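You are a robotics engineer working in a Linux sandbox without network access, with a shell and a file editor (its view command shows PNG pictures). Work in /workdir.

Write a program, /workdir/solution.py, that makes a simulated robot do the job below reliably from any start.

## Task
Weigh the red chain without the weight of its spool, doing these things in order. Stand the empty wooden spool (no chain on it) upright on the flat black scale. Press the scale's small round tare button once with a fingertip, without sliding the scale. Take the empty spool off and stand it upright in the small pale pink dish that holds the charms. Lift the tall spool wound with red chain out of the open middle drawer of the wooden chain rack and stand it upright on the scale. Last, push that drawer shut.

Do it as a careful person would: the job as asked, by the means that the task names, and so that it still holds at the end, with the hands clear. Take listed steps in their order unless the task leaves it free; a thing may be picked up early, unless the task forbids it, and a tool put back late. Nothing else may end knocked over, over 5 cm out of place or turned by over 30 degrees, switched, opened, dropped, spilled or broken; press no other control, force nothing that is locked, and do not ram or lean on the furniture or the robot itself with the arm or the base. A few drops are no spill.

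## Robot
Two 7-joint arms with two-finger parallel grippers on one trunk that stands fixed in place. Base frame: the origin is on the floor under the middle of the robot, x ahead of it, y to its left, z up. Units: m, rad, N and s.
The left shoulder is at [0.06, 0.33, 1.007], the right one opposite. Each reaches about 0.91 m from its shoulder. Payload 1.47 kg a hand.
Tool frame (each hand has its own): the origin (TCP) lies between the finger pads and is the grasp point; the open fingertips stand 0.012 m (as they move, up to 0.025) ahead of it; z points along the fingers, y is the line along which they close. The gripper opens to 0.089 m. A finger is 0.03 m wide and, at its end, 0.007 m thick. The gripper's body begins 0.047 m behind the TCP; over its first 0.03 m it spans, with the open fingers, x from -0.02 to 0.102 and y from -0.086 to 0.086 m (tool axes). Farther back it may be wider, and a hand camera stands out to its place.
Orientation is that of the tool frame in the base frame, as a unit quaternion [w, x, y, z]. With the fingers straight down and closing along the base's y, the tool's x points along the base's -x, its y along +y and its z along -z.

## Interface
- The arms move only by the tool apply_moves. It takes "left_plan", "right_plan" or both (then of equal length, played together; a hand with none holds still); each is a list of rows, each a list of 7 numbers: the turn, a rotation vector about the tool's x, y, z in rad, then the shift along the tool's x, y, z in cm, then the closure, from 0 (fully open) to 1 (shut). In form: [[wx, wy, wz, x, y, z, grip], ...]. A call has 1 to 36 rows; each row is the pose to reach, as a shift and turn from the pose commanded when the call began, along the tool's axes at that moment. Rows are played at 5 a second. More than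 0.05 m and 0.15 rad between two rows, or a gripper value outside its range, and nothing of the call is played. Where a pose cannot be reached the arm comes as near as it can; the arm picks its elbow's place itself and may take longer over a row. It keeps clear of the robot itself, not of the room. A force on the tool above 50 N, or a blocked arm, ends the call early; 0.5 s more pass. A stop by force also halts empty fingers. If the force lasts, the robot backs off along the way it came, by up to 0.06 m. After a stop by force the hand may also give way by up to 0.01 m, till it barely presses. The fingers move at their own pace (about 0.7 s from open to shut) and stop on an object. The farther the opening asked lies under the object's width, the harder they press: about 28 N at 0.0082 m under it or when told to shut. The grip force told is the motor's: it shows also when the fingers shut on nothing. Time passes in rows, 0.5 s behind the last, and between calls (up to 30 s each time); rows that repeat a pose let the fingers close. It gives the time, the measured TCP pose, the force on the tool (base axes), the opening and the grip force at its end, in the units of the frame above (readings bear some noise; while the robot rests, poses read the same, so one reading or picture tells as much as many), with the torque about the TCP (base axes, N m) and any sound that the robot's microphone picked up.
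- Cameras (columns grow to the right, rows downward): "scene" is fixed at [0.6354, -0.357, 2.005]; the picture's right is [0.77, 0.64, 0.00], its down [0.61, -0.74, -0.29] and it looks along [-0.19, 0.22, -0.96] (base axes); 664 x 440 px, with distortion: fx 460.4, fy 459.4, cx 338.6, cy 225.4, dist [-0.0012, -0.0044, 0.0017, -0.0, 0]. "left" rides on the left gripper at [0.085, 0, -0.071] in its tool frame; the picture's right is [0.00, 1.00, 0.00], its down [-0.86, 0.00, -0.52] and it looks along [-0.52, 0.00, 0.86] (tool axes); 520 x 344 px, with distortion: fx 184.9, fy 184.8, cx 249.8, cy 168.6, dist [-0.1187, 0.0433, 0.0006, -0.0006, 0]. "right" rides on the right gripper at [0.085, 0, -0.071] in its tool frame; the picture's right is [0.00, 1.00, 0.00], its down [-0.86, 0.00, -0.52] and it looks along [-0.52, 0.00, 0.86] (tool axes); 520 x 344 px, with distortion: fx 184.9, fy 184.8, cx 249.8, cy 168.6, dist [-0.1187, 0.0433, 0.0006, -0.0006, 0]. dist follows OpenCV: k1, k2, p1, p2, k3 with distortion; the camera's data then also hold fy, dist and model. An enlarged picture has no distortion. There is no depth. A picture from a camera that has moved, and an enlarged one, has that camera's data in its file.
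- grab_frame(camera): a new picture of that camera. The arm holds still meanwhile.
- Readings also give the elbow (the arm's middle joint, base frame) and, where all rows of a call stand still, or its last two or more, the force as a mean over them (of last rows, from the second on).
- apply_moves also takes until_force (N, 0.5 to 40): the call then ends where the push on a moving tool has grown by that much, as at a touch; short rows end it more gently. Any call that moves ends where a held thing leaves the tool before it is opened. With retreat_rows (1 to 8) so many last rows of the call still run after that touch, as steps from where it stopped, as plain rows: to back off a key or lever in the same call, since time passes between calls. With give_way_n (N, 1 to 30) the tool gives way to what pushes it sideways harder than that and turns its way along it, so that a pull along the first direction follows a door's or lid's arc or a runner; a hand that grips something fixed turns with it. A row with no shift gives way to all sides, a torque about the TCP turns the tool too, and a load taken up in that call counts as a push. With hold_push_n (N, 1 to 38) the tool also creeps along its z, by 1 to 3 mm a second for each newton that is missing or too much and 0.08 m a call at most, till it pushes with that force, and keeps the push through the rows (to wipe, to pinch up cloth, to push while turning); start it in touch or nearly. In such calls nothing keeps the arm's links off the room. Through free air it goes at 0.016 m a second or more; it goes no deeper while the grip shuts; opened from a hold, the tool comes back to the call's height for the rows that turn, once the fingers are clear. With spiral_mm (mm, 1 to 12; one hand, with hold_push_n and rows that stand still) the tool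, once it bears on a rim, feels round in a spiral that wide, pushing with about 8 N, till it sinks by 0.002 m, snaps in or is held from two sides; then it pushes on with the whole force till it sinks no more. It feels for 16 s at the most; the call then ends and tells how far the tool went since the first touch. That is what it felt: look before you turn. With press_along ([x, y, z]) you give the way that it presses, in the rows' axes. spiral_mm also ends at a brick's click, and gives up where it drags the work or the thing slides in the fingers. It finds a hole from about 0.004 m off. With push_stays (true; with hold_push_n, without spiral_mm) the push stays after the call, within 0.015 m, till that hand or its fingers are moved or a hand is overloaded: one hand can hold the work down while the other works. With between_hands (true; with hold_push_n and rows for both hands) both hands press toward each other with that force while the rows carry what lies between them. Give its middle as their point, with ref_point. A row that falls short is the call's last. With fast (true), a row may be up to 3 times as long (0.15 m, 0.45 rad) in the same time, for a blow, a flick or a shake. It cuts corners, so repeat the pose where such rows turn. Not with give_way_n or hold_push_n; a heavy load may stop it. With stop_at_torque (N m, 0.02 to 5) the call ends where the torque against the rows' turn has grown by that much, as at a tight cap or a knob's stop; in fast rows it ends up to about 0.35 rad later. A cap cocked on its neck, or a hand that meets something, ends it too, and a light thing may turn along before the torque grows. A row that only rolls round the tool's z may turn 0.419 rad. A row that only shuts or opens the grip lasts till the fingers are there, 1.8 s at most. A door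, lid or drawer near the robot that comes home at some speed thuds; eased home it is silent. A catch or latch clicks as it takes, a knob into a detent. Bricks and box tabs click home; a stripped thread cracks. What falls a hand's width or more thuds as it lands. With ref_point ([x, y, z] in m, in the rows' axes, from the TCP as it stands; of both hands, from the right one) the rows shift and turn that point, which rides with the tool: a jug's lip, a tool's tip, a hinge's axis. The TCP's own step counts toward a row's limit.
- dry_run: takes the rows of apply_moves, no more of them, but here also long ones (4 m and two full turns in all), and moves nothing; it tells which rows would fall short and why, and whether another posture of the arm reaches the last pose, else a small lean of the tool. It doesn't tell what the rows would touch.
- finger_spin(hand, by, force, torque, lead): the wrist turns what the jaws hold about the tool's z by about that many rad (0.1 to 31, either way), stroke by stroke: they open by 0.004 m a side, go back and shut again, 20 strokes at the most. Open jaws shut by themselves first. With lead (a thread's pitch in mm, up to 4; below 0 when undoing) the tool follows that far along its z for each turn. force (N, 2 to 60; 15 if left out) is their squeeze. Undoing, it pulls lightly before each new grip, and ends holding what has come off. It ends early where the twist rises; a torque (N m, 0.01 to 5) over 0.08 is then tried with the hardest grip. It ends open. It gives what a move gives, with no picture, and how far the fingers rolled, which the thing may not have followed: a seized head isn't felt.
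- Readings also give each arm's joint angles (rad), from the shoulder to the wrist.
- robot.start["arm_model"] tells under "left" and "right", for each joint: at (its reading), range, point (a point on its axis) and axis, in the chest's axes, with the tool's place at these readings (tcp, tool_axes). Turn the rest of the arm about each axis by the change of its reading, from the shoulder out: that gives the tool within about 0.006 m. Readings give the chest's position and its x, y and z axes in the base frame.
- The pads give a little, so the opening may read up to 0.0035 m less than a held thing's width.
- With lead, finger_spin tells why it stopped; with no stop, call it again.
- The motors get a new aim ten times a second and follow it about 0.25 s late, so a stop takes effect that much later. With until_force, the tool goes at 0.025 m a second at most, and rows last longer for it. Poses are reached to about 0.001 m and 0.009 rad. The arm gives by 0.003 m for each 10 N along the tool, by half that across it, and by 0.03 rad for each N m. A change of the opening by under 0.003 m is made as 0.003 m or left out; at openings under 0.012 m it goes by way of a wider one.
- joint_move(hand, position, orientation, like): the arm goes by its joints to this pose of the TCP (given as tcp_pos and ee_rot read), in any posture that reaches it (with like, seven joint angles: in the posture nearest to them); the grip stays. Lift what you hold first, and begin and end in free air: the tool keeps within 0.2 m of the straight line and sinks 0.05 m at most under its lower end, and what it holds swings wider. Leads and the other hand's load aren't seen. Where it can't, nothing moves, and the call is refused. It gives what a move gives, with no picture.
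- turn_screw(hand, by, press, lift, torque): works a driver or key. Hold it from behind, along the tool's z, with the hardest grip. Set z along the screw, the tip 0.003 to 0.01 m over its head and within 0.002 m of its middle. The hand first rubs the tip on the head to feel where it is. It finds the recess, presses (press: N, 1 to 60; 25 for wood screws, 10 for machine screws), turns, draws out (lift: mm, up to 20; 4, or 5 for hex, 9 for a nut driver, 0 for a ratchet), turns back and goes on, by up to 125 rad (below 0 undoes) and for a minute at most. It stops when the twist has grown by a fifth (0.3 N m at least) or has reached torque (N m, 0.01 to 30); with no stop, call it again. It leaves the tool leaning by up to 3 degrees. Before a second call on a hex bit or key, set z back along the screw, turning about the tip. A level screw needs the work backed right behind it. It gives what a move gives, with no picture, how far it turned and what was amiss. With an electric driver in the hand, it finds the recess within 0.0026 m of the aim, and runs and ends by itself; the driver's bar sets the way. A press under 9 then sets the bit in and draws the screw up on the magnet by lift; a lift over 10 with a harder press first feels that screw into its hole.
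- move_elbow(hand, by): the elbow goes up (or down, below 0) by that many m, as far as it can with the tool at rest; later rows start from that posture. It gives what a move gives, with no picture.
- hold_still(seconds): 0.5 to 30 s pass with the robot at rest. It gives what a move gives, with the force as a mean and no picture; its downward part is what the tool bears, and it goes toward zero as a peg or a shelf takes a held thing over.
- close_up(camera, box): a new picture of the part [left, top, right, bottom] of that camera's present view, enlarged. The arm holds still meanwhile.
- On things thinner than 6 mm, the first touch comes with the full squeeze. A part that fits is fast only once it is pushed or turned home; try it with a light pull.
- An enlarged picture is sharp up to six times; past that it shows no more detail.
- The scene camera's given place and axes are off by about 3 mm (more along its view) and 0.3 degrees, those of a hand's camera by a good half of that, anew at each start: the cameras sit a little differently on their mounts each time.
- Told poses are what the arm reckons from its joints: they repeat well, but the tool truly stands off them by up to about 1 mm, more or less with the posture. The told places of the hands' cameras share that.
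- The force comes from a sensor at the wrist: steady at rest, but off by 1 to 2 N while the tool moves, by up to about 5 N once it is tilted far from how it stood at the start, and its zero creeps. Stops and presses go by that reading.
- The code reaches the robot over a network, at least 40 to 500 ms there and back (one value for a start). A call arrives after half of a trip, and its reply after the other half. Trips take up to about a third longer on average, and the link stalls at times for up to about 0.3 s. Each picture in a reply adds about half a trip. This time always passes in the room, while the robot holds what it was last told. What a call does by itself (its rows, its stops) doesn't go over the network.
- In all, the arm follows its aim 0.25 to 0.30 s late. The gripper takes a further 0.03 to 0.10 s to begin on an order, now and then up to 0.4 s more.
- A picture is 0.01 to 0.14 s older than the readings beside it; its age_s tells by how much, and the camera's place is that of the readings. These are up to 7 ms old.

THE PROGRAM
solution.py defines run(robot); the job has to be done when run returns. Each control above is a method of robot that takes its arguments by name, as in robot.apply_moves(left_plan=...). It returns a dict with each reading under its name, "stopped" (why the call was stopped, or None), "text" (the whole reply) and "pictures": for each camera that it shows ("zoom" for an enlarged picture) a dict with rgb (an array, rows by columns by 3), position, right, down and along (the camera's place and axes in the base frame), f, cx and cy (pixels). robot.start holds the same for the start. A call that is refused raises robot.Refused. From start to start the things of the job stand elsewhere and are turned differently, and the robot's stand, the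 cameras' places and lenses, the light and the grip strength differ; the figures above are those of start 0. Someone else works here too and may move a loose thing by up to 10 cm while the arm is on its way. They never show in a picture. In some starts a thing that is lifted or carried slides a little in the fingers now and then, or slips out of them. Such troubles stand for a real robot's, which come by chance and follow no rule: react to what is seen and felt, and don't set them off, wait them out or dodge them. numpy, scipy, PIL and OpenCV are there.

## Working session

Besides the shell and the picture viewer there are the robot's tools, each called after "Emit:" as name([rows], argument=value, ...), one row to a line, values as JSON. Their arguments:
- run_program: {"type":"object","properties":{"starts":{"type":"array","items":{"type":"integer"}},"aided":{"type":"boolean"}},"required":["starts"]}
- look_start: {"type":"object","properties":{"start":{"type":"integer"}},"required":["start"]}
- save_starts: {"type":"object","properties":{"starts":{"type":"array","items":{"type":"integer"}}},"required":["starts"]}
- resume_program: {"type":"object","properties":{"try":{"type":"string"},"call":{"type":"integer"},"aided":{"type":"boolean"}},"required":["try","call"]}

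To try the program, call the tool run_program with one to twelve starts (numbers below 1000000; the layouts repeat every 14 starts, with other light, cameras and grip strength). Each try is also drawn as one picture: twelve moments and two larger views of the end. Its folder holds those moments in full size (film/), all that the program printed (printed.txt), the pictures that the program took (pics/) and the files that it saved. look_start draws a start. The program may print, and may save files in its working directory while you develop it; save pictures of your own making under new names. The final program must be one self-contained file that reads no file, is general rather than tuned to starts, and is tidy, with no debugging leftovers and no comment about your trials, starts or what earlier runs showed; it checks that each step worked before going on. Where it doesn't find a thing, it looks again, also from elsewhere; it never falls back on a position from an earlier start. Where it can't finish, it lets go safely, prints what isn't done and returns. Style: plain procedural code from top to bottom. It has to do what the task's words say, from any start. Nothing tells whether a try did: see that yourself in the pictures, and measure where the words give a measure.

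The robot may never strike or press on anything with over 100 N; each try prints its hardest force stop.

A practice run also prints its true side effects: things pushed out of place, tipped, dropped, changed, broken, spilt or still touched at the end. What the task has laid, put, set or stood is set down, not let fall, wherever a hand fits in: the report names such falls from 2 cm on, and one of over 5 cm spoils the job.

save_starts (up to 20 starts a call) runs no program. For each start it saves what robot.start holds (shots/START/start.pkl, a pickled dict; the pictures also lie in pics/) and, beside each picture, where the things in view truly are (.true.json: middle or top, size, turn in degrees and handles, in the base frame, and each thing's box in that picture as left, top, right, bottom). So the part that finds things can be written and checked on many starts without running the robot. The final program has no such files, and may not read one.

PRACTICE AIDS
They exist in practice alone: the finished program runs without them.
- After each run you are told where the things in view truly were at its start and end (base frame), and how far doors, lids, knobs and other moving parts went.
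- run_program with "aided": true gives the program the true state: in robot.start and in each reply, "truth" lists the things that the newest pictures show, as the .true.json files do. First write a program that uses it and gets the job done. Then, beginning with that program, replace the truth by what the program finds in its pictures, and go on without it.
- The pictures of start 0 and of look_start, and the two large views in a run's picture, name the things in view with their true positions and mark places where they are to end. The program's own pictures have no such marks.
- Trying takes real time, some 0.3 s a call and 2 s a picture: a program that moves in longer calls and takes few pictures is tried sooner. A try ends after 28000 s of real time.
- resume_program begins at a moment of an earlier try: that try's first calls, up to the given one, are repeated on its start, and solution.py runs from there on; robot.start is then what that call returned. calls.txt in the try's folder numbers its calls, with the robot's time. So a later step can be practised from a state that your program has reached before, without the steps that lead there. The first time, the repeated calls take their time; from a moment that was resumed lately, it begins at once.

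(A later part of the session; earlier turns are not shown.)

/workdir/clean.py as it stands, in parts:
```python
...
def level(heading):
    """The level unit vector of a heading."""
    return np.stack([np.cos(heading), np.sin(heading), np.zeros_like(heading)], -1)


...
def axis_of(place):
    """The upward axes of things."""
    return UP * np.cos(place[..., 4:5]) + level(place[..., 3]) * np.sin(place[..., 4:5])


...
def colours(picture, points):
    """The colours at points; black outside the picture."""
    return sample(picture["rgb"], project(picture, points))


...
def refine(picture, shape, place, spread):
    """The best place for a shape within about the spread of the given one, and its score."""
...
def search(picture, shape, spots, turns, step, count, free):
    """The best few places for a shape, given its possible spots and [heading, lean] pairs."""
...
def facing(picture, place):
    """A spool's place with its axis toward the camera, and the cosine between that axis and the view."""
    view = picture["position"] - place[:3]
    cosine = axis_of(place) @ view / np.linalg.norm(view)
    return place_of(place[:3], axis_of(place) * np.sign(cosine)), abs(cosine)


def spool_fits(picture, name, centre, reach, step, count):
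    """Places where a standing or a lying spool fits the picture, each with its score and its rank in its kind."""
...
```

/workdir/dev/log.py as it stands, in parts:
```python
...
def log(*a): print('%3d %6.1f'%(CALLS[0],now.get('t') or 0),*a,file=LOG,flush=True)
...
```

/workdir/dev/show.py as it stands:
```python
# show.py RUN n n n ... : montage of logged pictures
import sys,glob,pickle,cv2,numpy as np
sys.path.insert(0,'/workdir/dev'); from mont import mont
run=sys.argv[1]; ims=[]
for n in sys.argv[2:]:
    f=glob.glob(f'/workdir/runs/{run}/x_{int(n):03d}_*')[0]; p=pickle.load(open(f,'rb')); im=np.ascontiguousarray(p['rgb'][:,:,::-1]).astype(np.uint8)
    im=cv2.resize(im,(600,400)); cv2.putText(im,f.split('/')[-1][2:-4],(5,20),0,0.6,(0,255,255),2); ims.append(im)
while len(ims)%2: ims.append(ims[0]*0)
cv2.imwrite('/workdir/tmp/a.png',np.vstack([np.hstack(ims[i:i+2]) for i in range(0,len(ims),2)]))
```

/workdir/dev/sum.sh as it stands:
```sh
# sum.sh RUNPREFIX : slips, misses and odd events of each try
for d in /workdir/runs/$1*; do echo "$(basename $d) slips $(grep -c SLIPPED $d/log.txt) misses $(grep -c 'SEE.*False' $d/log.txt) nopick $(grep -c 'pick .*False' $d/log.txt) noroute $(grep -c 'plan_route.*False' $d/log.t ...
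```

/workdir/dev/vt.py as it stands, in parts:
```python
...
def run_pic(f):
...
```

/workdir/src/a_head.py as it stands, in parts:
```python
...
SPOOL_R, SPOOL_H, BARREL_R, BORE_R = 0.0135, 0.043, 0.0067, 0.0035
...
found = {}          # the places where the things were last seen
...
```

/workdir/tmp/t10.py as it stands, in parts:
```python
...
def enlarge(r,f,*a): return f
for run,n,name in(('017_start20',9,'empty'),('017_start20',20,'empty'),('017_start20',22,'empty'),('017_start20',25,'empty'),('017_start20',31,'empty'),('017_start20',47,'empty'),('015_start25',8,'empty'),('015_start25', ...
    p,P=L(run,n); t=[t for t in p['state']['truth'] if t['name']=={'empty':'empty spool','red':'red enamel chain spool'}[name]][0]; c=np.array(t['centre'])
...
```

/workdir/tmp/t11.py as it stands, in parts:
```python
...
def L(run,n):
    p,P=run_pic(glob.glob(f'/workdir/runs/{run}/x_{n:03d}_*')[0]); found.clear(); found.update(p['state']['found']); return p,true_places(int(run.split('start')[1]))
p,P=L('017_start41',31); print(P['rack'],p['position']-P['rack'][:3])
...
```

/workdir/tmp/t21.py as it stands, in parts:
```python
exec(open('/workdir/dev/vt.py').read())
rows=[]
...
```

Emit:
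run_program(starts=[100,101,102,103,104,105,106,107,108,109,110,111])

```text
start 100: the program ran to its end; ended at 222 s after 97 calls; force stops 0; side effects: none; picture: runs/019_start100/film.png
truly, at the start (base frame, m): empty spool middle [0.59, -0.421, 0.962], turned -18.0 degrees; bench scale pan top [0.715, -0.158, 0.958], turned 10.0 degrees; bench scale tare button middle [0.787, -0.251, 0.959], slid to -0.0 (shut 0.0, open 0.002); charm dish top [0.732, -0.433, 0.944], turned -27.0 degrees; red enamel chain spool middle [0.696, 0.102, 1.109], turned -90.0 degrees; middle chain drawer middle [0.671, 0.159, 1.106], slid to 0.125 (shut 0.0, open 0.125); bench scale middle [0.718, -0.176, 0.949], turned 10.0 degrees; pink bead chain middle [0.629, 0.036, 1.124]; green bead chain middle [0.629, 0.055, 1.123]; blue enamel chain middle [0.629, 0.075, 1.124]; red enamel chain middle [0.63, 0.095, 1.125]; rainbow enamel chain middle [0.63, 0.115, 1.127]; green enamel chain middle [0.63, 0.154, 1.126]; gold figaro chain middle [0.63, 0.173, 1.125]; gold rolo chain middle [0.629, 0.193, 1.124]; gold wheat chain middle [0.63, 0.215, 1.127]
truly, at the end (base frame, m): empty spool middle [0.733, -0.431, 0.968], turned -12.0 degrees; bench scale pan top [0.715, -0.158, 0.958], turned 10.0 degrees; bench scale tare button middle [0.787, -0.251, 0.959], slid to -0.0 (shut 0.0, open 0.002); charm dish top [0.732, -0.433, 0.944], turned -27.0 degrees; red enamel chain spool middle [0.69, -0.162, 0.987], turned -129.0 degrees; middle chain drawer middle [0.796, 0.159, 1.106], slid to -0.0 (shut 0.0, open 0.125); bench scale middle [0.718, -0.176, 0.949], turned 10.0 degrees
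truly, parts that move: bench scale tare button slides from 0 (shut) to 2 (open) mm: -0 at the start, -0 to -0 on the way, -0 at the end; middle chain drawer slides from 0 (shut) to 125 (open) mm: 125 at the start, -0 to 125 on the way, -0 at the end
Done.

start 101: the program ran to its end; ended at 114 s after 77 calls; force stops 0; side effects: middle spool tipped; picture: runs/019_start101/film.png
truly, at the start (base frame, m): empty spool middle [0.497, -0.336, 0.962], turned -172.0 degrees; bench scale pan top [0.594, 0.042, 0.958], turned 81.0 degrees; bench scale tare button middle [0.706, 0.079, 0.959], slid to -0.0 (shut 0.0, open 0.002); charm dish top [0.857, -0.156, 0.944], turned 33.0 degrees; red enamel chain spool middle [0.596, 0.352, 1.109], turned -90.0 degrees; middle chain drawer middle [0.571, 0.409, 1.106], slid to 0.125 (shut 0.0, open 0.125); bench scale middle [0.612, 0.039, 0.949], turned 81.0 degrees; green bead chain middle [0.529, 0.305, 1.123]; blue enamel chain middle [0.529, 0.325, 1.124]; red enamel chain middle [0.53, 0.345, 1.125]; rainbow enamel chain middle [0.53, 0.365, 1.127]; gold paperclip chain middle [0.53, 0.385, 1.127]; green enamel chain middle [0.53, 0.404, 1.126]; gold figaro chain middle [0.53, 0.423, 1.125]; large gold paperclip chain middle [0.69, 0.249, 1.248]; pink bead chain spool middle [0.63, 0.297, 1.102], turned -90.0 degrees
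truly, at the end (base frame, m): empty spool middle [0.606, -0.291, 0.954], turned -159.0 degrees; bench scale pan top [0.594, 0.042, 0.958], turned 81.0 degrees; bench scale tare button middle [0.706, 0.079, 0.959], slid to -0.0 (shut 0.0, open 0.002); charm dish top [0.857, -0.156, 0.944], turned 33.0 degrees; red enamel chain spool middle [0.596, 0.352, 1.109], turned -90.0 degrees; middle chain drawer middle [0.571, 0.409, 1.106], slid to 0.125 (shut 0.0, open 0.125); bench scale middle [0.612, 0.039, 0.949], turned 81.0 degrees; green bead chain middle [0.529, 0.305, 1.123]; gold rolo chain spool middle [0.595, 0.457, 1.102], turned -90.0 degrees; gold cable chain spool middle [0.596, 0.491, 1.102], turned -90.0 degrees; green enamel chain spool middle [0.596, 0.421, 1.102], turned -90.0 degrees; gold ring chain spool middle [0.6, 0.523, 1.102], turned -90.0 degrees; gold bar chain spool middle [0.594, 0.56, 1.102], turned -90.0 degrees; small bag of jump rings middle [0.61, 0.45, 1.111], turned 30.0 degrees; gold wheat chain spool middle [0.628, 0.475, 1.102], turned -90.0 degrees; fine gold chain spool middle [0.625, 0.541, 1.104], turned -90.0 degrees
truly, parts that move: bench scale tare button slides from 0 (shut) to 2 (open) mm: -0 at the start, -0 to -0 on the way, -0 at the end; middle chain drawer slides from 0 (shut) to 125 (open) mm: 125 at the start, 125 to 125 on the way, 125 at the end
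Stopped: the empty spool can't be seen well enough. Not done: stand the empty spool on the scale, press the tare button, stand the empty spool in the dish, stand the red spool on the scale, shut the drawer, check the spools.

start 102: the program ran to its end; ended at 203 s after 99 calls; force stops 0; side effects: none; picture: runs/019_start102/film.png
truly, at the start (base frame, m): empty spool middle [0.712, -0.081, 0.962], turned -15.0 degrees; bench scale pan top [0.6, 0.328, 0.958], turned -132.0 degrees; bench scale tare button middle [0.486, 0.356, 0.959], slid to -0.0 (shut 0.0, open 0.002); charm dish top [0.637, 0.053, 0.944], turned 133.0 degrees; red enamel chain spool middle [0.385, 0.529, 1.109], turned -45.0 degrees; middle chain drawer middle [0.326, 0.552, 1.106], slid to 0.125 (shut 0.0, open 0.125); bench scale middle [0.587, 0.34, 0.949], turned -132.0 degrees; pink bead chain middle [0.384, 0.435, 1.124]; green bead chain middle [0.37, 0.449, 1.123]; blue enamel chain middle [0.356, 0.463, 1.124]; turquoise bead chain middle [0.398, 0.422, 1.125]; red enamel chain middle [0.343, 0.477, 1.125]; garnet bead chain middle [0.412, 0.407, 1.124]; rainbow enamel chain middle [0.329, 0.491, 1.127]; green enamel chain middle [0.301, 0.519, 1.126]; gold figaro chain middle [0.287, 0.532, 1.125]
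truly, at the end (base frame, m): empty spool middle [0.638, 0.053, 0.968], turned 42.0 degrees; bench scale pan top [0.6, 0.328, 0.958], turned -132.0 degrees; bench scale tare button middle [0.486, 0.356, 0.959], slid to -0.0 (shut 0.0, open 0.002); charm dish top [0.637, 0.053, 0.944], turned 133.0 degrees; red enamel chain spool middle [0.6, 0.328, 0.987], turned -50.0 degrees; middle chain drawer middle [0.415, 0.64, 1.106], slid to -0.0 (shut 0.0, open 0.125); bench scale middle [0.587, 0.34, 0.949], turned -132.0 degrees; gold heart chain middle [0.412, 0.633, 1.244]; gold disc chain middle [0.425, 0.62, 1.248]; long oval chain middle [0.438, 0.607, 1.245]; gold twist chain middle [0.398, 0.648, 1.246]; chunky paperclip chain middle [0.454, 0.592, 1.248]; green enamel chain middle [0.39, 0.607, 1.126]; double paperclip chain middle [0.383, 0.662, 1.246]; double gold cable chain middle [0.368, 0.674, 1.232]; gold wheat chain middle [0.346, 0.65, 1.127]
truly, parts that move: bench scale tare button slides from 0 (shut) to 2 (open) mm: -0 at the start, -0 to -0 on the way, -0 at the end; middle chain drawer slides from 0 (shut) to 125 (open) mm: 125 at the start, -0 to 125 on the way, -0 at the end
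Done.

start 103: the program ran to its end; ended at 212 s after 112 calls; force stops 0; side effects: none; picture: runs/019_start103/film.png
truly, at the start (base frame, m): empty spool middle [0.499, -0.332, 0.962], turned 133.0 degrees; bench scale pan top [0.765, -0.054, 0.958], turned -36.0 degrees; bench scale tare button middle [0.747, -0.17, 0.959], slid to -0.0 (shut 0.0, open 0.002); charm dish top [0.804, -0.286, 0.944], turned -26.0 degrees; red enamel chain spool middle [0.596, 0.252, 1.109], turned -90.0 degrees; middle chain drawer middle [0.571, 0.309, 1.106], slid to 0.125 (shut 0.0, open 0.125); bench scale middle [0.754, -0.068, 0.949], turned -36.0 degrees; green bead chain middle [0.529, 0.205, 1.123]; blue enamel chain middle [0.529, 0.225, 1.124]; red enamel chain middle [0.53, 0.245, 1.125]; rainbow enamel chain middle [0.53, 0.265, 1.127]; green enamel chain middle [0.53, 0.304, 1.126]; gold figaro chain middle [0.53, 0.323, 1.125]; gold rolo chain middle [0.53, 0.343, 1.124]; pink bead chain spool middle [0.63, 0.197, 1.102], turned -90.0 degrees; gold wheat chain middle [0.53, 0.365, 1.127]
truly, at the end (base frame, m): empty spool middle [0.803, -0.284, 0.968], turned 98.0 degrees; bench scale pan top [0.765, -0.054, 0.958], turned -36.0 degrees; bench scale tare button middle [0.747, -0.17, 0.959], slid to -0.0 (shut 0.0, open 0.002); charm dish top [0.804, -0.286, 0.944], turned -26.0 degrees; red enamel chain spool middle [0.739, -0.055, 0.987], turned -101.0 degrees; middle chain drawer middle [0.696, 0.309, 1.106], slid to 0.0 (shut 0.0, open 0.125); bench scale middle [0.754, -0.068, 0.949], turned -36.0 degrees; posy of silk roses middle [0.613, 0.651, 1.121], turned -90.0 degrees; white glass pot middle [0.597, 0.65, 1.072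], turned -90.0 degrees; gold twist chain middle [0.689, 0.326, 1.246]
truly, parts that move: bench scale tare button slides from 0 (shut) to 2 (open) mm: -0 at the start, -0 to -0 on the way, -0 at the end; middle chain drawer slides from 0 (shut) to 125 (open) mm: 125 at the start, -0 to 125 on the way, 0 at the end; bottom chain drawer slides from 0 (shut) to 125 (open) mm: 0 at the start, 0 to 0 on the way, 0 at the end; top chain drawer slides from 0 (shut) to 125 (open) mm: 0 at the start, 0 to 0 on the way, 0 at the end
Done.

start 104: the program ran to its end; ended at 226 s after 95 calls; force stops 0; side effects: none; picture: runs/019_start104/film.png
truly, at the start (base frame, m): empty spool middle [0.488, -0.265, 0.962], turned -140.0 degrees; bench scale pan top [0.782, 0.121, 0.958], turned -61.0 degrees; bench scale tare button middle [0.718, 0.022, 0.959], slid to -0.0 (shut 0.0, open 0.002); charm dish top [0.834, -0.125, 0.944], turned 99.0 degrees; red enamel chain spool middle [0.646, 0.402, 1.109], turned -90.0 degrees; middle chain drawer middle [0.621, 0.459, 1.106], slid to 0.125 (shut 0.0, open 0.125); bench scale middle [0.766, 0.112, 0.949], turned -61.0 degrees; green bead chain middle [0.579, 0.355, 1.123]; blue enamel chain middle [0.579, 0.375, 1.124]; red enamel chain middle [0.58, 0.395, 1.125]; rainbow enamel chain middle [0.58, 0.415, 1.127]
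truly, at the end (base frame, m): empty spool middle [0.836, -0.124, 0.968], turned -108.0 degrees; bench scale pan top [0.782, 0.121, 0.958], turned -61.0 degrees; bench scale tare button middle [0.718, 0.022, 0.959], slid to -0.0 (shut 0.0, open 0.002); charm dish top [0.834, -0.125, 0.944], turned 99.0 degrees; red enamel chain spool middle [0.785, 0.119, 0.987], turned -106.0 degrees; middle chain drawer middle [0.746, 0.459, 1.106], slid to -0.0 (shut 0.0, open 0.125); bench scale middle [0.766, 0.112, 0.949], turned -61.0 degrees; gold rolo chain middle [0.705, 0.493, 1.124]; gold figaro chain middle [0.705, 0.473, 1.125]; gold wheat chain middle [0.705, 0.515, 1.127]; green enamel chain middle [0.705, 0.454, 1.126]; gold ring chain middle [0.705, 0.553, 1.125]; rainbow enamel chain middle [0.705, 0.415, 1.127]
truly, parts that move: bench scale tare button slides from 0 (shut) to 2 (open) mm: -0 at the start, -0 to -0 on the way, -0 at the end; middle chain drawer slides from 0 (shut) to 125 (open) mm: 125 at the start, -0 to 125 on the way, -0 at the end
Done.

start 105: the program ran to its end; ended at 249 s after 104 calls; force stops 0; side effects: none; picture: runs/019_start105/film.png
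truly, at the start (base frame, m): empty spool middle [0.481, -0.198, 0.962], turned -154.0 degrees; bench scale pan top [0.783, 0.088, 0.958], turned -81.0 degrees; bench scale tare button middle [0.689, 0.017, 0.959], slid to -0.0 (shut 0.0, open 0.002); charm dish top [0.67, -0.17, 0.944], turned -115.0 degrees; red enamel chain spool middle [0.596, 0.352, 1.109], turned -90.0 degrees; middle chain drawer middle [0.571, 0.409, 1.106], slid to 0.125 (shut 0.0, open 0.125); bench scale middle [0.765, 0.085, 0.949], turned -81.0 degrees; green bead chain middle [0.529, 0.305, 1.123]; blue enamel chain middle [0.529, 0.325, 1.124]; red enamel chain middle [0.53, 0.345, 1.125]; rainbow enamel chain middle [0.53, 0.365, 1.127]; green enamel chain middle [0.53, 0.404, 1.126]; gold figaro chain middle [0.53, 0.423, 1.125]; gold rolo chain middle [0.53, 0.443, 1.124]; gold wheat chain middle [0.53, 0.465, 1.127]; pink bead chain spool middle [0.63, 0.297, 1.102], turned -90.0 degrees
truly, at the end (base frame, m): empty spool middle [0.674, -0.169, 0.968], turned -58.0 degrees; bench scale pan top [0.783, 0.088, 0.958], turned -81.0 degrees; bench scale tare button middle [0.689, 0.017, 0.959], slid to -0.0 (shut 0.0, open 0.002); charm dish top [0.67, -0.17, 0.944], turned -115.0 degrees; red enamel chain spool middle [0.758, 0.087, 0.987], turned -89.0 degrees; middle chain drawer middle [0.696, 0.409, 1.106], slid to 0.0 (shut 0.0, open 0.125); bench scale middle [0.765, 0.085, 0.949], turned -81.0 degrees; gold ring chain middle [0.655, 0.503, 1.125]; gold wheat chain middle [0.655, 0.465, 1.127]; gold rolo chain middle [0.655, 0.443, 1.124]; gold figaro chain middle [0.655, 0.423, 1.125]; double gold curb chain middle [0.655, 0.564, 1.128]; green enamel chain middle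 [0.655, 0.404, 1.126]; double gold cable chain middle [0.687, 0.466, 1.232]; gold oval chain middle [0.688, 0.506, 1.239]; white marquise chain middle [0.689, 0.486, 1.245]
truly, parts that move: bench scale tare button slides from 0 (shut) to 2 (open) mm: -0 at the start, -0 to -0 on the way, -0 at the end; middle chain drawer slides from 0 (shut) to 125 (open) mm: 125 at the start, -0 to 125 on the way, 0 at the end
Done.

start 106: the program ran to its end; ended at 218 s after 99 calls; force stops 0; side effects: none; picture: runs/019_start106/film.png
truly, at the start (base frame, m): empty spool middle [0.754, 0.056, 0.962], turned -143.0 degrees; bench scale pan top [0.599, 0.388, 0.958], turned 49.0 degrees; bench scale tare button middle [0.714, 0.361, 0.959], slid to -0.0 (shut 0.0, open 0.002); charm dish top [0.862, 0.339, 0.944], turned 51.0 degrees; red enamel chain spool middle [0.42, 0.565, 1.109], turned -45.0 degrees; middle chain drawer middle [0.362, 0.587, 1.106], slid to 0.125 (shut 0.0, open 0.125); bench scale middle [0.613, 0.376, 0.949], turned 49.0 degrees; rainbow enamel chain middle [0.364, 0.527, 1.127]; blue enamel chain middle [0.392, 0.498, 1.124]; green bead chain middle [0.405, 0.484, 1.123]; gold paperclip chain middle [0.35, 0.541, 1.127]; turquoise bead chain middle [0.433, 0.458, 1.125]; green enamel chain middle [0.337, 0.554, 1.126]; gold figaro chain middle [0.323, 0.568, 1.125]; gold rolo chain middle [0.308, 0.582, 1.124]; gold wheat chain middle [0.293, 0.597, 1.127]
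truly, at the end (base frame, m): empty spool middle [0.865, 0.336, 0.968], turned -75.0 degrees; bench scale pan top [0.599, 0.388, 0.958], turned 49.0 degrees; bench scale tare button middle [0.714, 0.361, 0.959], slid to -0.0 (shut 0.0, open 0.002); charm dish top [0.862, 0.339, 0.944], turned 51.0 degrees; red enamel chain spool middle [0.599, 0.388, 0.987], turned -45.0 degrees; middle chain drawer middle [0.45, 0.675, 1.106], slid to 0.0 (shut 0.0, open 0.125); bench scale middle [0.613, 0.376, 0.949], turned 49.0 degrees; green enamel chain middle [0.425, 0.643, 1.126]; gold heart chain middle [0.447, 0.668, 1.244]; gold disc chain middle [0.461, 0.656, 1.248]; long oval chain middle [0.474, 0.642, 1.245]; gold twist chain middle [0.433, 0.683, 1.246]; red enamel chain middle [0.466, 0.601, 1.125]; chunky paperclip chain middle [0.49, 0.627, 1.248]; double paperclip chain middle [0.419, 0.697, 1.246]; blue enamel chain middle [0.48, 0.587, 1.124]
truly, parts that move: bench scale tare button slides from 0 (shut) to 2 (open) mm: -0 at the start, -0 to -0 on the way, -0 at the end; middle chain drawer slides from 0 (shut) to 125 (open) mm: 125 at the start, -0 to 125 on the way, 0 at the end
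Done.

start 107: the program ran to its end; ended at 211 s after 95 calls; force stops 0; side effects: none; picture: runs/019_start107/film.png
truly, at the start (base frame, m): empty spool middle [0.654, -0.044, 0.962], turned 90.0 degrees; bench scale pan top [0.684, 0.313, 0.958], turned 19.0 degrees; bench scale tare button middle [0.77, 0.233, 0.959], slid to -0.0 (shut 0.0, open 0.002); charm dish top [0.814, -0.073, 0.944], turned 16.0 degrees; red enamel chain spool middle [0.385, 0.458, 1.109], turned -45.0 degrees; middle chain drawer middle [0.326, 0.481, 1.106], slid to 0.125 (shut 0.0, open 0.125); bench scale middle [0.69, 0.296, 0.949], turned 19.0 degrees; turquoise bead chain middle [0.398, 0.352, 1.125]; pink bead chain middle [0.384, 0.365, 1.124]; garnet bead chain middle [0.412, 0.337, 1.124]; green bead chain middle [0.37, 0.378, 1.123]; blue enamel chain middle [0.356, 0.392, 1.124]; red enamel chain middle [0.343, 0.406, 1.125]; rainbow enamel chain middle [0.329, 0.421, 1.127]; gold paperclip chain middle [0.314, 0.435, 1.127]; green enamel chain middle [0.301, 0.448, 1.126]
truly, at the end (base frame, m): empty spool middle [0.818, -0.074, 0.968], turned 124.0 degrees; bench scale pan top [0.684, 0.313, 0.958], turned 19.0 degrees; bench scale tare button middle [0.77, 0.233, 0.959], slid to -0.0 (shut 0.0, open 0.002); charm dish top [0.814, -0.072, 0.944], turned 16.0 degrees; red enamel chain spool middle [0.684, 0.313, 0.987], turned -32.0 degrees; middle chain drawer middle [0.415, 0.569, 1.106], slid to -0.0 (shut 0.0, open 0.125); bench scale middle [0.69, 0.296, 0.949], turned 19.0 degrees; double paperclip chain middle [0.383, 0.591, 1.246]; double gold cable chain middle [0.368, 0.603, 1.232]; gold twist chain middle [0.398,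 0.577, 1.246]; white marquise chain middle [0.355, 0.619, 1.245]; gold oval chain middle [0.34, 0.632, 1.239]; long oval chain middle [0.439, 0.536, 1.245]; gold wheat chain middle [0.346, 0.58, 1.127]; two-tone chain middle [0.328, 0.648, 1.248]; chunky paperclip chain middle [0.455, 0.521, 1.248]
truly, parts that move: bench scale tare button slides from 0 (shut) to 2 (open) mm: -0 at the start, -0 to -0 on the way, -0 at the end; middle chain drawer slides from 0 (shut) to 125 (open) mm: 125 at the start, -0 to 125 on the way, -0 at the end
Done.

start 108: the program ran to its end; ended at 181 s after 99 calls; force stops 0; side effects: none; picture: runs/019_start108/film.png
truly, at the start (base frame, m): empty spool middle [0.791, 0.048, 0.962], turned -65.0 degrees; bench scale pan top [0.667, 0.33, 0.958], turned -126.0 degrees; bench scale tare button middle [0.551, 0.346, 0.959], slid to -0.0 (shut 0.0, open 0.002); charm dish top [0.714, -0.031, 0.944], turned 75.0 degrees; red enamel chain spool middle [0.42, 0.494, 1.109], turned -45.0 degrees; middle chain drawer middle [0.362, 0.516, 1.106], slid to 0.125 (shut 0.0, open 0.125); bench scale middle [0.653, 0.34, 0.949], turned -126.0 degrees; rainbow enamel chain middle [0.364, 0.456, 1.127]; gold paperclip chain middle [0.35, 0.471, 1.127]; red enamel chain middle [0.378, 0.442, 1.125]; green enamel chain middle [0.337, 0.483, 1.126]; blue enamel chain middle [0.392, 0.427, 1.124]; gold figaro chain middle [0.323, 0.497, 1.125]; green bead chain middle [0.406, 0.413, 1.123]; gold rolo chain middle [0.309, 0.511, 1.124]; gold wheat chain middle [0.294, 0.527, 1.127]
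truly, at the end (base frame, m): empty spool middle [0.714, -0.028, 0.968], turned -73.0 degrees; bench scale pan top [0.667, 0.33, 0.958], turned -126.0 degrees; bench scale tare button middle [0.551, 0.346, 0.959], slid to -0.0 (shut 0.0, open 0.002); charm dish top [0.714, -0.031, 0.944], turned 75.0 degrees; red enamel chain spool middle [0.668, 0.331, 0.987], turned -31.0 degrees; middle chain drawer middle [0.45, 0.605, 1.106], slid to -0.0 (shut 0.0, open 0.125); bench scale middle [0.653, 0.34, 0.949], turned -126.0 degrees; double gold cable chain middle [0.404, 0.639, 1.232]; double paperclip chain middle [0.419, 0.626, 1.246]; gold twist chain middle [0.433, 0.612, 1.246]; gold heart chain middle [0.447, 0.597, 1.244]; white marquise chain middle [0.391, 0.654, 1.245]; gold rolo chain middle [0.397, 0.599, 1.124]; gold wheat chain middle [0.382, 0.615, 1.127]; gold figaro chain middle [0.411, 0.585, 1.125]; gold disc chain middle [0.461, 0.585, 1.248]
truly, parts that move: bench scale tare button slides from 0 (shut) to 2 (open) mm: -0 at the start, -0 to -0 on the way, -0 at the end; middle chain drawer slides from 0 (shut) to 125 (open) mm: 125 at the start, -0 to 125 on the way, -0 at the end; bottom chain drawer slides from 0 (shut) to 125 (open) mm: 0 at the start, 0 to 0 on the way, 0 at the end
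Done.

start 109: the program ran to its end; ended at 194 s after 96 calls; force stops 0; side effects: none; picture: runs/019_start109/film.png
truly, at the start (base frame, m): empty spool middle [0.44, -0.47, 0.962], turned 60.0 degrees; bench scale pan top [0.604, -0.192, 0.958], turned 87.0 degrees; bench scale tare button middle [0.71, -0.142, 0.959], slid to -0.0 (shut 0.0, open 0.002); charm dish top [0.734, -0.43, 0.944], turned 159.0 degrees; red enamel chain spool middle [0.546, 0.102, 1.109], turned -90.0 degrees; middle chain drawer middle [0.521, 0.159, 1.106], slid to 0.125 (shut 0.0, open 0.125); bench scale middle [0.622, -0.193, 0.949], turned 87.0 degrees; pink bead chain middle [0.479, 0.036, 1.124]; green bead chain middle [0.479, 0.055, 1.123]; blue enamel chain middle [0.479, 0.075, 1.124]; red enamel chain middle [0.48, 0.095, 1.125]; garnet bead chain middle [0.479, -0.004, 1.124]; rainbow enamel chain middle [0.48, 0.115, 1.127]; green enamel chain middle [0.48, 0.154, 1.126]; gold figaro chain middle [0.48, 0.173, 1.125]; gold rolo chain middle [0.479, 0.193, 1.124]
truly, at the end (base frame, m): empty spool middle [0.734, -0.429, 0.968], turned 162.0 degrees; bench scale pan top [0.604, -0.192, 0.958], turned 87.0 degrees; bench scale tare button middle [0.71, -0.142, 0.959], slid to -0.0 (shut 0.0, open 0.002); charm dish top [0.734, -0.43, 0.944], turned 159.0 degrees; red enamel chain spool middle [0.605, -0.193, 0.987], turned -76.0 degrees; middle chain drawer middle [0.646, 0.159, 1.106], slid to -0.0 (shut 0.0, open 0.125); bench scale middle [0.622, -0.193, 0.949], turned 87.0 degrees; posy of silk roses middle [0.563, 0.501, 1.121], turned -90.0 degrees; white glass pot middle [0.547, 0.5, 1.072], turned -90.0 degrees; double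 gold curb chain middle [0.605, 0.314, 1.128]; bunch of artificial tulips middle [0.675, 0.476, 1.208], turned -90.0 degrees; gold rope chain middle [0.639, 0.317, 1.246]; fine gold chain middle [0.604, 0.294, 1.124]; small gold paperclip chain middle [0.64, 0.297, 1.248]; two-tone chain middle [0.64, 0.276, 1.248]; gold ring chain middle [0.605, 0.253, 1.125]
truly, parts that move: bench scale tare button slides from 0 (shut) to 2 (open) mm: -0 at the start, -0 to -0 on the way, -0 at the end; middle chain drawer slides from 0 (shut) to 125 (open) mm: 125 at the start, -0 to 125 on the way, -0 at the end
Done.

start 110: the program ran to its end; ended at 249 s after 110 calls; force stops 0; side effects: none; picture: runs/019_start110/film.png
truly, at the start (base frame, m): empty spool middle [0.461, -0.319, 0.962], turned -114.0 degrees; bench scale pan top [0.79, -0.086, 0.958], turned 177.0 degrees; bench scale tare button middle [0.741, 0.021, 0.959], slid to -0.0 (shut 0.0, open 0.002); charm dish top [0.449, -0.21, 0.944], turned -63.0 degrees; red enamel chain spool middle [0.596, 0.352, 1.109], turned -90.0 degrees; middle chain drawer middle [0.571, 0.409, 1.106], slid to 0.125 (shut 0.0, open 0.125); bench scale middle [0.791, -0.068, 0.949], turned 177.0 degrees; garnet bead chain middle [0.529, 0.246, 1.124]; green bead chain middle [0.529, 0.305, 1.123]; blue enamel chain middle [0.529, 0.325, 1.124]; red enamel chain middle [0.53, 0.345, 1.125]; rainbow enamel chain middle [0.53, 0.365, 1.127]; gold flower charm middle [0.435, -0.209, 0.945], turned 177.0 degrees; charm dish middle [0.449, -0.21, 0.952], turned -63.0 degrees; silver star charm middle [0.457, -0.198, 0.945], turned 57.0 degrees; gold star charm middle [0.455, -0.223, 0.945], turned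 -63.0 degrees
truly, at the end (base frame, m): empty spool middle [0.448, -0.209, 0.968], turned -103.0 degrees; bench scale pan top [0.79, -0.086, 0.958], turned 177.0 degrees; bench scale tare button middle [0.741, 0.021, 0.959], slid to -0.0 (shut 0.0, open 0.002); charm dish top [0.449, -0.21, 0.944], turned -63.0 degrees; red enamel chain spool middle [0.769, -0.107, 0.987], turned -91.0 degrees; middle chain drawer middle [0.696, 0.409, 1.106], slid to 0.0 (shut 0.0, open 0.125); bench scale middle [0.791, -0.068, 0.949], turned 177.0 degrees; gold ring chain middle [0.655, 0.503, 1.125]; double gold cable chain middle [0.687, 0.466, 1.232]; gold oval chain middle [0.688, 0.506, 1.239]; white marquise chain middle [0.689, 0.486, 1.245]; double paperclip chain middle [0.689, 0.447, 1.246]; two-tone chain middle [0.69, 0.526, 1.248]; gold twist chain middle [0.689, 0.426, 1.246]; small gold paperclip chain middle [0.69, 0.547, 1.248]; gold heart chain middle [0.689, 0.406, 1.244]
truly, parts that move: bench scale tare button slides from 0 (shut) to 2 (open) mm: -0 at the start, -0 to -0 on the way, -0 at the end; middle chain drawer slides from 0 (shut) to 125 (open) mm: 125 at the start, -0 to 125 on the way, 0 at the end; bottom chain drawer slides from 0 (shut) to 125 (open) mm: 0 at the start, 0 to 0 on the way, 0 at the end
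Done.

start 111: the program ran to its end; ended at 247 s after 129 calls; force stops 0; side effects: none; picture: runs/019_start111/film.png
truly, at the start (base frame, m): empty spool middle [0.463, -0.441, 0.962], turned 137.0 degrees; bench scale pan top [0.743, -0.172, 0.958], turned -16.0 degrees; bench scale tare button middle [0.767, -0.287, 0.959], slid to -0.0 (shut 0.0, open 0.002); charm dish top [0.688, -0.408, 0.944], turned -97.0 degrees; red enamel chain spool middle [0.646, 0.102, 1.109], turned -90.0 degrees; middle chain drawer middle [0.621, 0.159, 1.106], slid to 0.125 (shut 0.0, open 0.125); bench scale middle [0.738, -0.189, 0.949], turned -16.0 degrees; pink bead chain middle [0.579, 0.036, 1.124]; green bead chain middle [0.579, 0.055, 1.123]; blue enamel chain middle [0.579, 0.075, 1.124]; red enamel chain middle [0.58, 0.095, 1.125]; rainbow enamel chain middle [0.58, 0.115, 1.127]; green enamel chain middle [0.58, 0.154, 1.126]; gold figaro chain middle [0.58, 0.173, 1.125]; gold rolo chain middle [0.579, 0.193, 1.124]; gold wheat chain middle [0.58, 0.215, 1.127]
truly, at the end (base frame, m): empty spool middle [0.688, -0.41, 0.968], turned 116.0 degrees; bench scale pan top [0.743, -0.172, 0.958], turned -16.0 degrees; bench scale tare button middle [0.767, -0.287, 0.959], slid to -0.0 (shut 0.0, open 0.002); charm dish top [0.688, -0.408, 0.944], turned -97.0 degrees; red enamel chain spool middle [0.743, -0.173, 0.987], turned -81.0 degrees; middle chain drawer middle [0.746, 0.159, 1.106], slid to -0.0 (shut 0.0, open 0.125); bench scale middle [0.738, -0.189, 0.949], turned -16.0 degrees
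truly, parts that move: bench scale tare button slides from 0 (shut) to 2 (open) mm: -0 at the start, -0 to -0 on the way, -0 at the end; middle chain drawer slides from 0 (shut) to 125 (open) mm: 125 at the start, -0 to 125 on the way, -0 at the end
Done.
```

```bash
cd /workdir && sh dev/sum.sh 019; cut -c1-170 runs/019_start101/log.txt
```

```text
019_start100 slips 0 misses 0 nopick 0 noroute 0 clicks 2 thud 0 moved 0  Done.
019_start101 slips 1 misses 1 nopick 0 noroute 0 clicks 0 thud 0 moved 1 0.35 0.23 0.44 0.20 0.41 0.22  Stopped: the empty spool can't be seen well enough. Not done: stand th
019_start102 slips 0 misses 0 nopick 0 noroute 0 clicks 2 thud 0 moved 0  Done.
019_start103 slips 0 misses 2 nopick 0 noroute 0 clicks 2 thud 0 moved 1  Done.
019_start104 slips 0 misses 0 nopick 0 noroute 0 clicks 2 thud 0 moved 0  Done.
019_start105 slips 0 misses 0 nopick 0 noroute 0 clicks 2 thud 0 moved 1  Done.
019_start106 slips 0 misses 0 nopick 0 noroute 0 clicks 2 thud 0 moved 0  Done.
019_start107 slips 0 misses 0 nopick 0 noroute 0 clicks 2 thud 0 moved 0  Done.
019_start108 slips 0 misses 0 nopick 0 noroute 0 clicks 2 thud 0 moved 0  Done.
019_start109 slips 0 misses 0 nopick 0 noroute 0 clicks 2 thud 0 moved 0  Done.
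019_start110 slips 0 misses 0 nopick 0 noroute 0 clicks 2 thud 0 moved 0  Done.
019_start111 slips 0 misses 1 nopick 0 noroute 0 clicks 2 thud 0 moved 2  Done.
  2    0.0       fit scene 1 rack 0.73 0.44 0.38
  2    0.0 sight_rack [] [0.598 0.206 0.94  0.007 0.   ] 1.9s
  3    0.0       fit scene 2 scale 0.88 0.60 0.48
  3    0.0 SEE scene scale True pics 2-2 [0.611 0.046 0.958 1.404 0.   ]   
  4    0.0       fit scene 3 dish 0.60 0.58 0.45
  4    0.0 SEE scene dish True pics 3-3 [ 0.858 -0.148  0.94   0.     0.   ]   
  6    0.0       fit scene 5 face 0.62 0.35
  6    0.0       fit scene 5 profile 0.28 0.25
  7    0.0       fit scene 6 face 0.23 0.18
  7    0.0       fit scene 6 profile 0.41 0.38
  8    0.0       fit scene 7 face 0.91 0.46
  8    0.0       fit scene 7 profile 0.26 0.24
  8    0.0 SEE scene empty True pics 4-7 [ 0.498 -0.327  0.961  0.     0.   ]   
  8    0.0 plan_grip ['empty', 'scale'] ('left', array([ 0.498, -0.328,  0.982, -1.244,  0.698]), 0.048, np.float64(2.43)) 0.8s
  8    0.0 plan_route ['right'] True 0.6s
  9    9.0    move r 12 [ 0.294 -0.258  1.265  1.744  0.167] miss 1.4 F [ 0.4  0.  -0.6] w 0.0888   
 10   11.8    move r 11 [ 0.292 -0.382  1.262  0.526  0.302] miss 1.3 F [-0.3 -0.2 -0.8] w 0.0888   
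 11   14.6    move r 11 [ 0.281 -0.485  1.247 -0.609  0.438] miss 1.0 F [-0.6 -0.3  0.1] w 0.0888   
 12   16.2 plan_route ['left'] True 0.8s
 13   19.5    move l 11 [ 0.389 -0.07   1.143 -1.97   0.432] miss 0.9 F [-0.1  0.1  0.3] w 0.0485   
 14   22.1    move l 10 [ 0.489 -0.299  1.042 -1.244  0.696] miss 0.8 F [-0.2  0.1  0.6] w 0.0485   
 16   22.1       fit left 9 face 0.92 0.92
 16   22.1       fit left 9 profile 0.27 0.24
 17   22.1 SEE left empty True pics 8-10 [ 0.497 -0.336  0.961  0.     0.   ] shift 9  
 17   22.1 plan_grip ['empty', 'scale'] ('left', array([ 0.497, -0.337,  0.982, -1.252,  0.698]), 0.048, np.float64(1.85)) 0.9s
 18   26.8    move l 7 [ 0.497 -0.337  1.004 -1.251  0.698] miss 0.8 F [0.1 0.1 0.4] w 0.0485   
 19   29.1    move l 9 [ 0.497 -0.337  0.983 -1.253  0.699] miss 1.2 F [0.5 0.1 0.7] w 0.0485   
 21   32.9    move l 8 [ 0.496 -0.337  1.029 -1.253  0.699] miss 1.0 F [-0.1  0.2  0.3] w 0.0266   
 21   32.9 pick ['empty', 'scale'] True 33.2s
 21   32.9 plan_rest ['scale'] ('left', array([0.594, 0.049, 1.   , 0.213, 0.698]), True, np.float64(0.95)) 0.2s
 21   32.9 plan_route ['left'] True 1.8s
 22   37.1 SLIPPED [ 0.616 -0.227  1.035 -1.092  0.701] stopped in row 10 (left hand): the held thing left the tool; the commanded pose is now the measured one
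 25   39.6       fit scene 12 face 0.57 0.39 0.22
 25   39.6       fit scene 12 profile 0.45 0.44 0.37
 26   39.6       fit scene 13 face 0.18 0.16
 26   39.6       fit scene 13 profile 0.41 0.33
 27   39.6       fit scene 14 face 0.60 0.32
 27   39.6       fit scene 14 profile 0.27 0.26
 28   39.6       fit scene 15 face 0.21 0.17
 28   39.6       fit scene 15 profile 0.40 0.40
 29   39.6       fit scene 16 face 0.22 0.22
 29   39.6       fit scene 16 profile 0.31 0.20
 30   39.6       fit scene 17 face 0.41 0.36
 30   39.6       fit scene 17 profile 0.36 0.29
 31   39.6       fit scene 18 face 0.20 0.19
 31   39.6       fit scene 18 profile 0.34 0.30
 31   39.6 SEE scene empty False pics 11-18 [ 0.615 -0.226  0.961  0.     0.   ] shift 0 unsure 
 31   39.6 plan_route ['left'] True 0.7s
 32   45.7    move l 14 [ 0.435  0.198  1.252 -0.678  0.53 ] miss 1.4 F [0.  0.  0.3] w 0.0   
 33   49.0    move l 13 [0.282 0.485 1.248 0.608 0.179] miss 2.4 F [0.1 0.3 0.5] w 0.0   
 35   49.0       fit scene 20 face 0.57 0.39 0.30
 35   49.0       fit scene 20 profile 0.76 0.60 0.44
 36   49.0       fit scene 21 face 0.23 0.22
 36   49.0       fit scene 21 profile 0.84 0.83
 36   49.0 SEE scene empty True pics 19-21 [ 0.606 -0.283  0.952  1.94   1.566] shift 57 unsure 
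 36   49.0 plan_grip ['empty', 'scale'] ('right', array([ 0.615, -0.306,  0.97 ,  5.082, -0.524]), 0.039, np.float64(1.96)) 2.0s
 37   52.9 plan_route ['right'] True 0.9s
 38   58.1    move r 19 [ 0.605 -0.277  1.029 -1.203 -0.527] miss 1.9 F [ 0.4  0.1 -1.6] w 0.0392   
 40   58.1       fit right 23 face 0.20 0.16
 40   58.1       fit right 23 profile 0.73 0.29
 41   58.1       fit right 24 face 0.50 0.36
 42   58.1       fit right 25 face 0.45 0.36
 43   58.1       fit right 26 face 0.46 0.42
 43   58.1       fit right 26 profile 0.18 0.15
 44   58.1 likeness [] 0.3546296 0.0s
 44   58.1 SEE right empty True pics 22-27 [ 0.606 -0.296  0.954  1.935  1.535] shift 14  
 44   58.1 plan_grip ['empty', 'scale'] ('right', array([ 0.597, -0.272,  0.972,  1.935, -0.524]), 0.039, np.float64(1.96)) 1.8s
 44   58.1 plan_route ['right'] True 1.2s
 45   64.6    move r 15 [ 0.44  -0.253  1.095  0.497 -0.399] miss 2.5 F [0.3 0.4 1.4] w 0.0392   
 46   68.0    move r 14 [ 0.608 -0.3    1.033  1.936 -0.523] miss 1.1 F [-0.5 -0.4  1.9] w 0.0392   
 48   68.0       fit right 29 face 0.25 0.20
 48   68.0       fit right 29 profile 0.72 0.39
 49   68.0       fit right 30 face 0.54 0.54
 49   68.0       fit right 30 profile 0.23 0.21
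 50   68.0       fit right 31 face 0.42 0.36
 50   68.0       fit right 31 profile 0.44 0.44
 51   68.0       fit right 32 face 0.44 0.39
 51   68.0       fit right 32 profile 0.45 0.45
 52   68.0       fit right 33 face 0.46 0.35
 52   68.0       fit right 33 profile 0.13 0.09
 53   68.0 likeness [] 0.2299293 0.0s
 53   68.0 SEE right empty True pics 28-34 [ 0.605 -0.289  0.953 -1.199  1.558] shift 7  
 53   68.0 plan_grip ['empty', 'scale'] ('right', array([ 0.614, -0.313,  0.97 , -1.199, -0.524]), 0.039, np.float64(1.81)) 0.8s
 53   68.0 plan_route ['right'] True 0.6s
 54   74.4    move r 15 [ 0.522 -0.279  1.063  0.248 -0.408] miss 1.3 F [ 0.3 -0.1  1.5] w 0.0392   
 55   77.8    move r 14 [ 0.604 -0.285  1.03  -1.197 -0.527] miss 1.6 F [ 0.6 -0.1 -1.4] w 0.0392   
 57   77.8       fit right 36 face 0.19 0.17
 57   77.8       fit right 36 profile 0.71 0.30
 58   77.8       fit right 37 face 0.38 0.37
 59   77.8       fit right 38 face 0.48 0.46
 60   77.8       fit right 39 face 0.41 0.41
 60   77.8       fit right 39 profile 0.17 0.16
 61   77.8 likeness [] 0.43949026 0.0s
 61   77.8 SEE right empty True pics 35-40 [ 0.607 -0.296  0.954  1.935  1.53 ] shift 7  
 61   77.8 plan_grip ['empty', 'scale'] ('right', array([ 0.597, -0.272,  0.973,  1.935, -0.524]), 0.039, np.float64(1.95)) 1.1s
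 61   77.8 plan_route ['right'] True 0.5s
 62   84.0    move r 15 [ 0.44  -0.254  1.095  0.496 -0.392] miss 0.8 F [ 0.4 -0.1  1.4] w 0.0392   
 63   87.4    move r 14 [ 0.608 -0.3    1.033  1.932 -0.529] miss 2.0 F [-0.6 -0.3  1.7] w 0.0392   
 65   87.4       fit right 42 face 0.25 0.18
 65   87.4       fit right 42 profile 0.72 0.38
 66   87.4 likeness [] 0.20442884 0.0s
 66   87.4 SEE right empty True pics 41-43 [ 0.604 -0.288  0.953 -1.191  1.547] shift 8  
 66   87.4 plan_grip ['empty', 'scale'] ('right', array([ 0.614, -0.312,  0.971, -1.191, -0.524]), 0.039, np.float64(1.8)) 1.0s
 66   87.4 plan_route ['right'] True 0.7s
 67   93.3    move r 15 [ 0.522 -0.28   1.063  0.253 -0.413] miss 1.2 F [ 0.6 -0.1  1.3] w 0.0392   
 68   96.7    move r 14 [ 0.602 -0.284  1.032 -1.188 -0.53 ] miss 2.6 F [ 0.1  0.  -1.5] w 0.0392   
 70   96.7       fit right 45 face 0.17 0.16
 70   96.7       fit right 45 profile 0.75 0.28
 71   96.7 likeness [] 0.40668 0.0s
 71   96.7 SEE right empty True pics 44-46 [ 0.607 -0.297  0.955  1.937  1.538] shift 8  
 71   96.7 plan_grip ['empty', 'scale'] ('right', array([ 0.598, -0.273,  0.973,  1.937, -0.524]), 0.039, np.float64(1.96)) 1.2s
 71   96.7 plan_route ['right'] True 0.9s
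 72  102.7    move r 15 [ 0.44  -0.254  1.096  0.501 -0.395] miss 0.8 F [0.1 0.1 1.9] w 0.0392   
 73  106.1    move r 14 [ 0.609 -0.3    1.033  1.939 -0.528] miss 2.0 F [-0.6  0.   1.6] w 0.0392   
 75  106.1       fit right 48 face 0.25 0.17
 75  106.1       fit right 48 profile 0.72 0.39
 76  106.1 likeness [] 0.21890455 0.0s
 76  106.1 SEE right empty True pics 47-49 [ 0.604 -0.288  0.954 -1.199  1.582] shift 9  
 76  106.1 plan_grip ['empty', 'scale'] ('right', array([ 0.614, -0.312,  0.972, -1.199, -0.524]), 0.039, np.float64(1.8)) 1.1s
 76  106.1 plan_route ['right'] True 0.6s
 77  111.5    move r 13 [ 0.416 -0.397  1.149  0.512 -0.022] miss 2.0 F [ 0.1 -0.2  0. ] w 0.0392   
 78  114.5    move r 12 [ 0.281 -0.485  1.248 -0.606  0.435] miss 2.0 F [-0.4 -0.4  0.4] w 0.0392   
 78  114.5 END {'rack': array([0.598, 0.206, 0.94 , 0.007, 0.   ]), 'drawer': array([0.598, 0.206, 0.94 , 0.007, 0.   ]), 'scale': array([0.611, 0.046, 0.958, 1.404, 0.  
```

```bash
cd /workdir && python3 dev/show.py 019_start101 10 23 27 34 40 43
```

```text
(no output)
```

View /workdir/tmp/a.png

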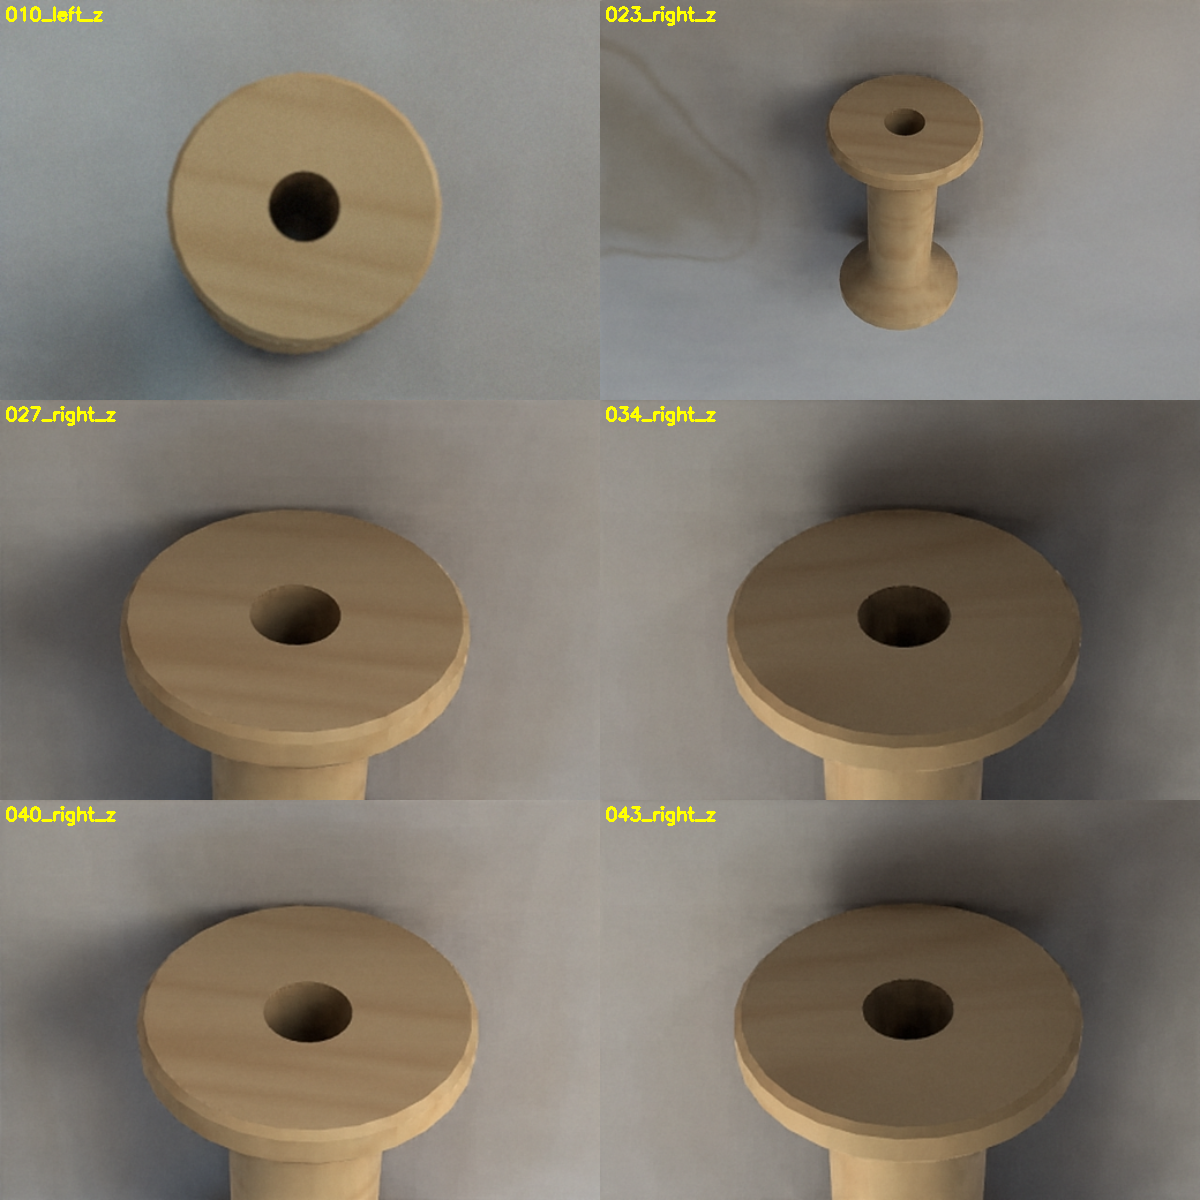

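```bash
cd /workdir && cat > tmp/t23.py <<'E'
exec(open('/workdir/dev/vt.py').read())
# collect tight views of the empty spool's ends
out=[]
def L(run,n):
    p,P=run_pic(glob.glob(f'/workdir/runs/{run}/x_{n:03d}_*')[0]); found.clear(); found.update(p['state']['found']); return p
import re
items=[]
for d in sorted(glob.glob('/workdir/runs/01[89]_*')):
    for line in open(d+'/log.txt'):
        m=re.search(r'SEE (left|right) empty True pics (\d+)-(\d+) \[([^\]]*)\]',line)
        if m:
            items.append((d.split('/')[-1],int(m[3]),np.array(m[4].split(),float)))
            if 'start101' not in d: break
for run,n in(('017_start20',9),('017_start20',20),('017_start20',22),('017_start20',25),('017_start20',31),('017_start20',47),('015_start25',8),('015_start25',19),('015_start25',21),('015_start25',23),('015_start25',26)):
    p=L(run,n); t=[t for t in p['state']['truth'] if t['name']=='empty spool'][0]; c=np.array(t['centre'])
    pl=max(spool_fits(p,'empty',c,0.025,0.0015,2),key=lambda f:f[1])[0]
    if p['camera']!='scene' and facing(p,pl)[1]>0.55: items.append((run,n,pl))
for run,n,pl in items:
    p=L(run,n); pl,e=facing(p,pl)
    out.append((run,n,pl,e,p))
pickle.dump(out,open('/workdir/tmp/t23.pkl','wb'))
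ims=[]
for run,n,pl,e,p in out:
    q,s=refine(p,'face',pl,(0.0015,0.0015,0.002,0,0))
    u=np.linspace(-0.015,0.015,150); X,Y=np.meshgrid(u,u); side=level(q[3]+np.pi/2); ax=axis_of(q)
    pts=q[:3]+SPOOL_H/2*ax+X[...,None]*side+Y[...,None]*np.cross(side,ax)
    im=np.ascontiguousarray(colours(p,pts)[...,::-1]).astype(np.uint8); cv2.circle(im,(75,75),67,(0,255,0),1); cv2.circle(im,(75,75),17,(0,255,0),1)
    cv2.putText(im,'%d %s/%d %.2f'%(len(ims),run[9:],n,s),(2,10),0,0.35,(0,255,255),1); ims.append(im)
while len(ims)%8: ims.append(ims[0]*0)
cv2.imwrite('/workdir/tmp/a.png',np.vstack([np.hstack(ims[i:i+8]) for i in range(0,len(ims),8)]))
E
OMP_NUM_THREADS=1 python3 tmp/t23.py
```

```text
(no output)
```

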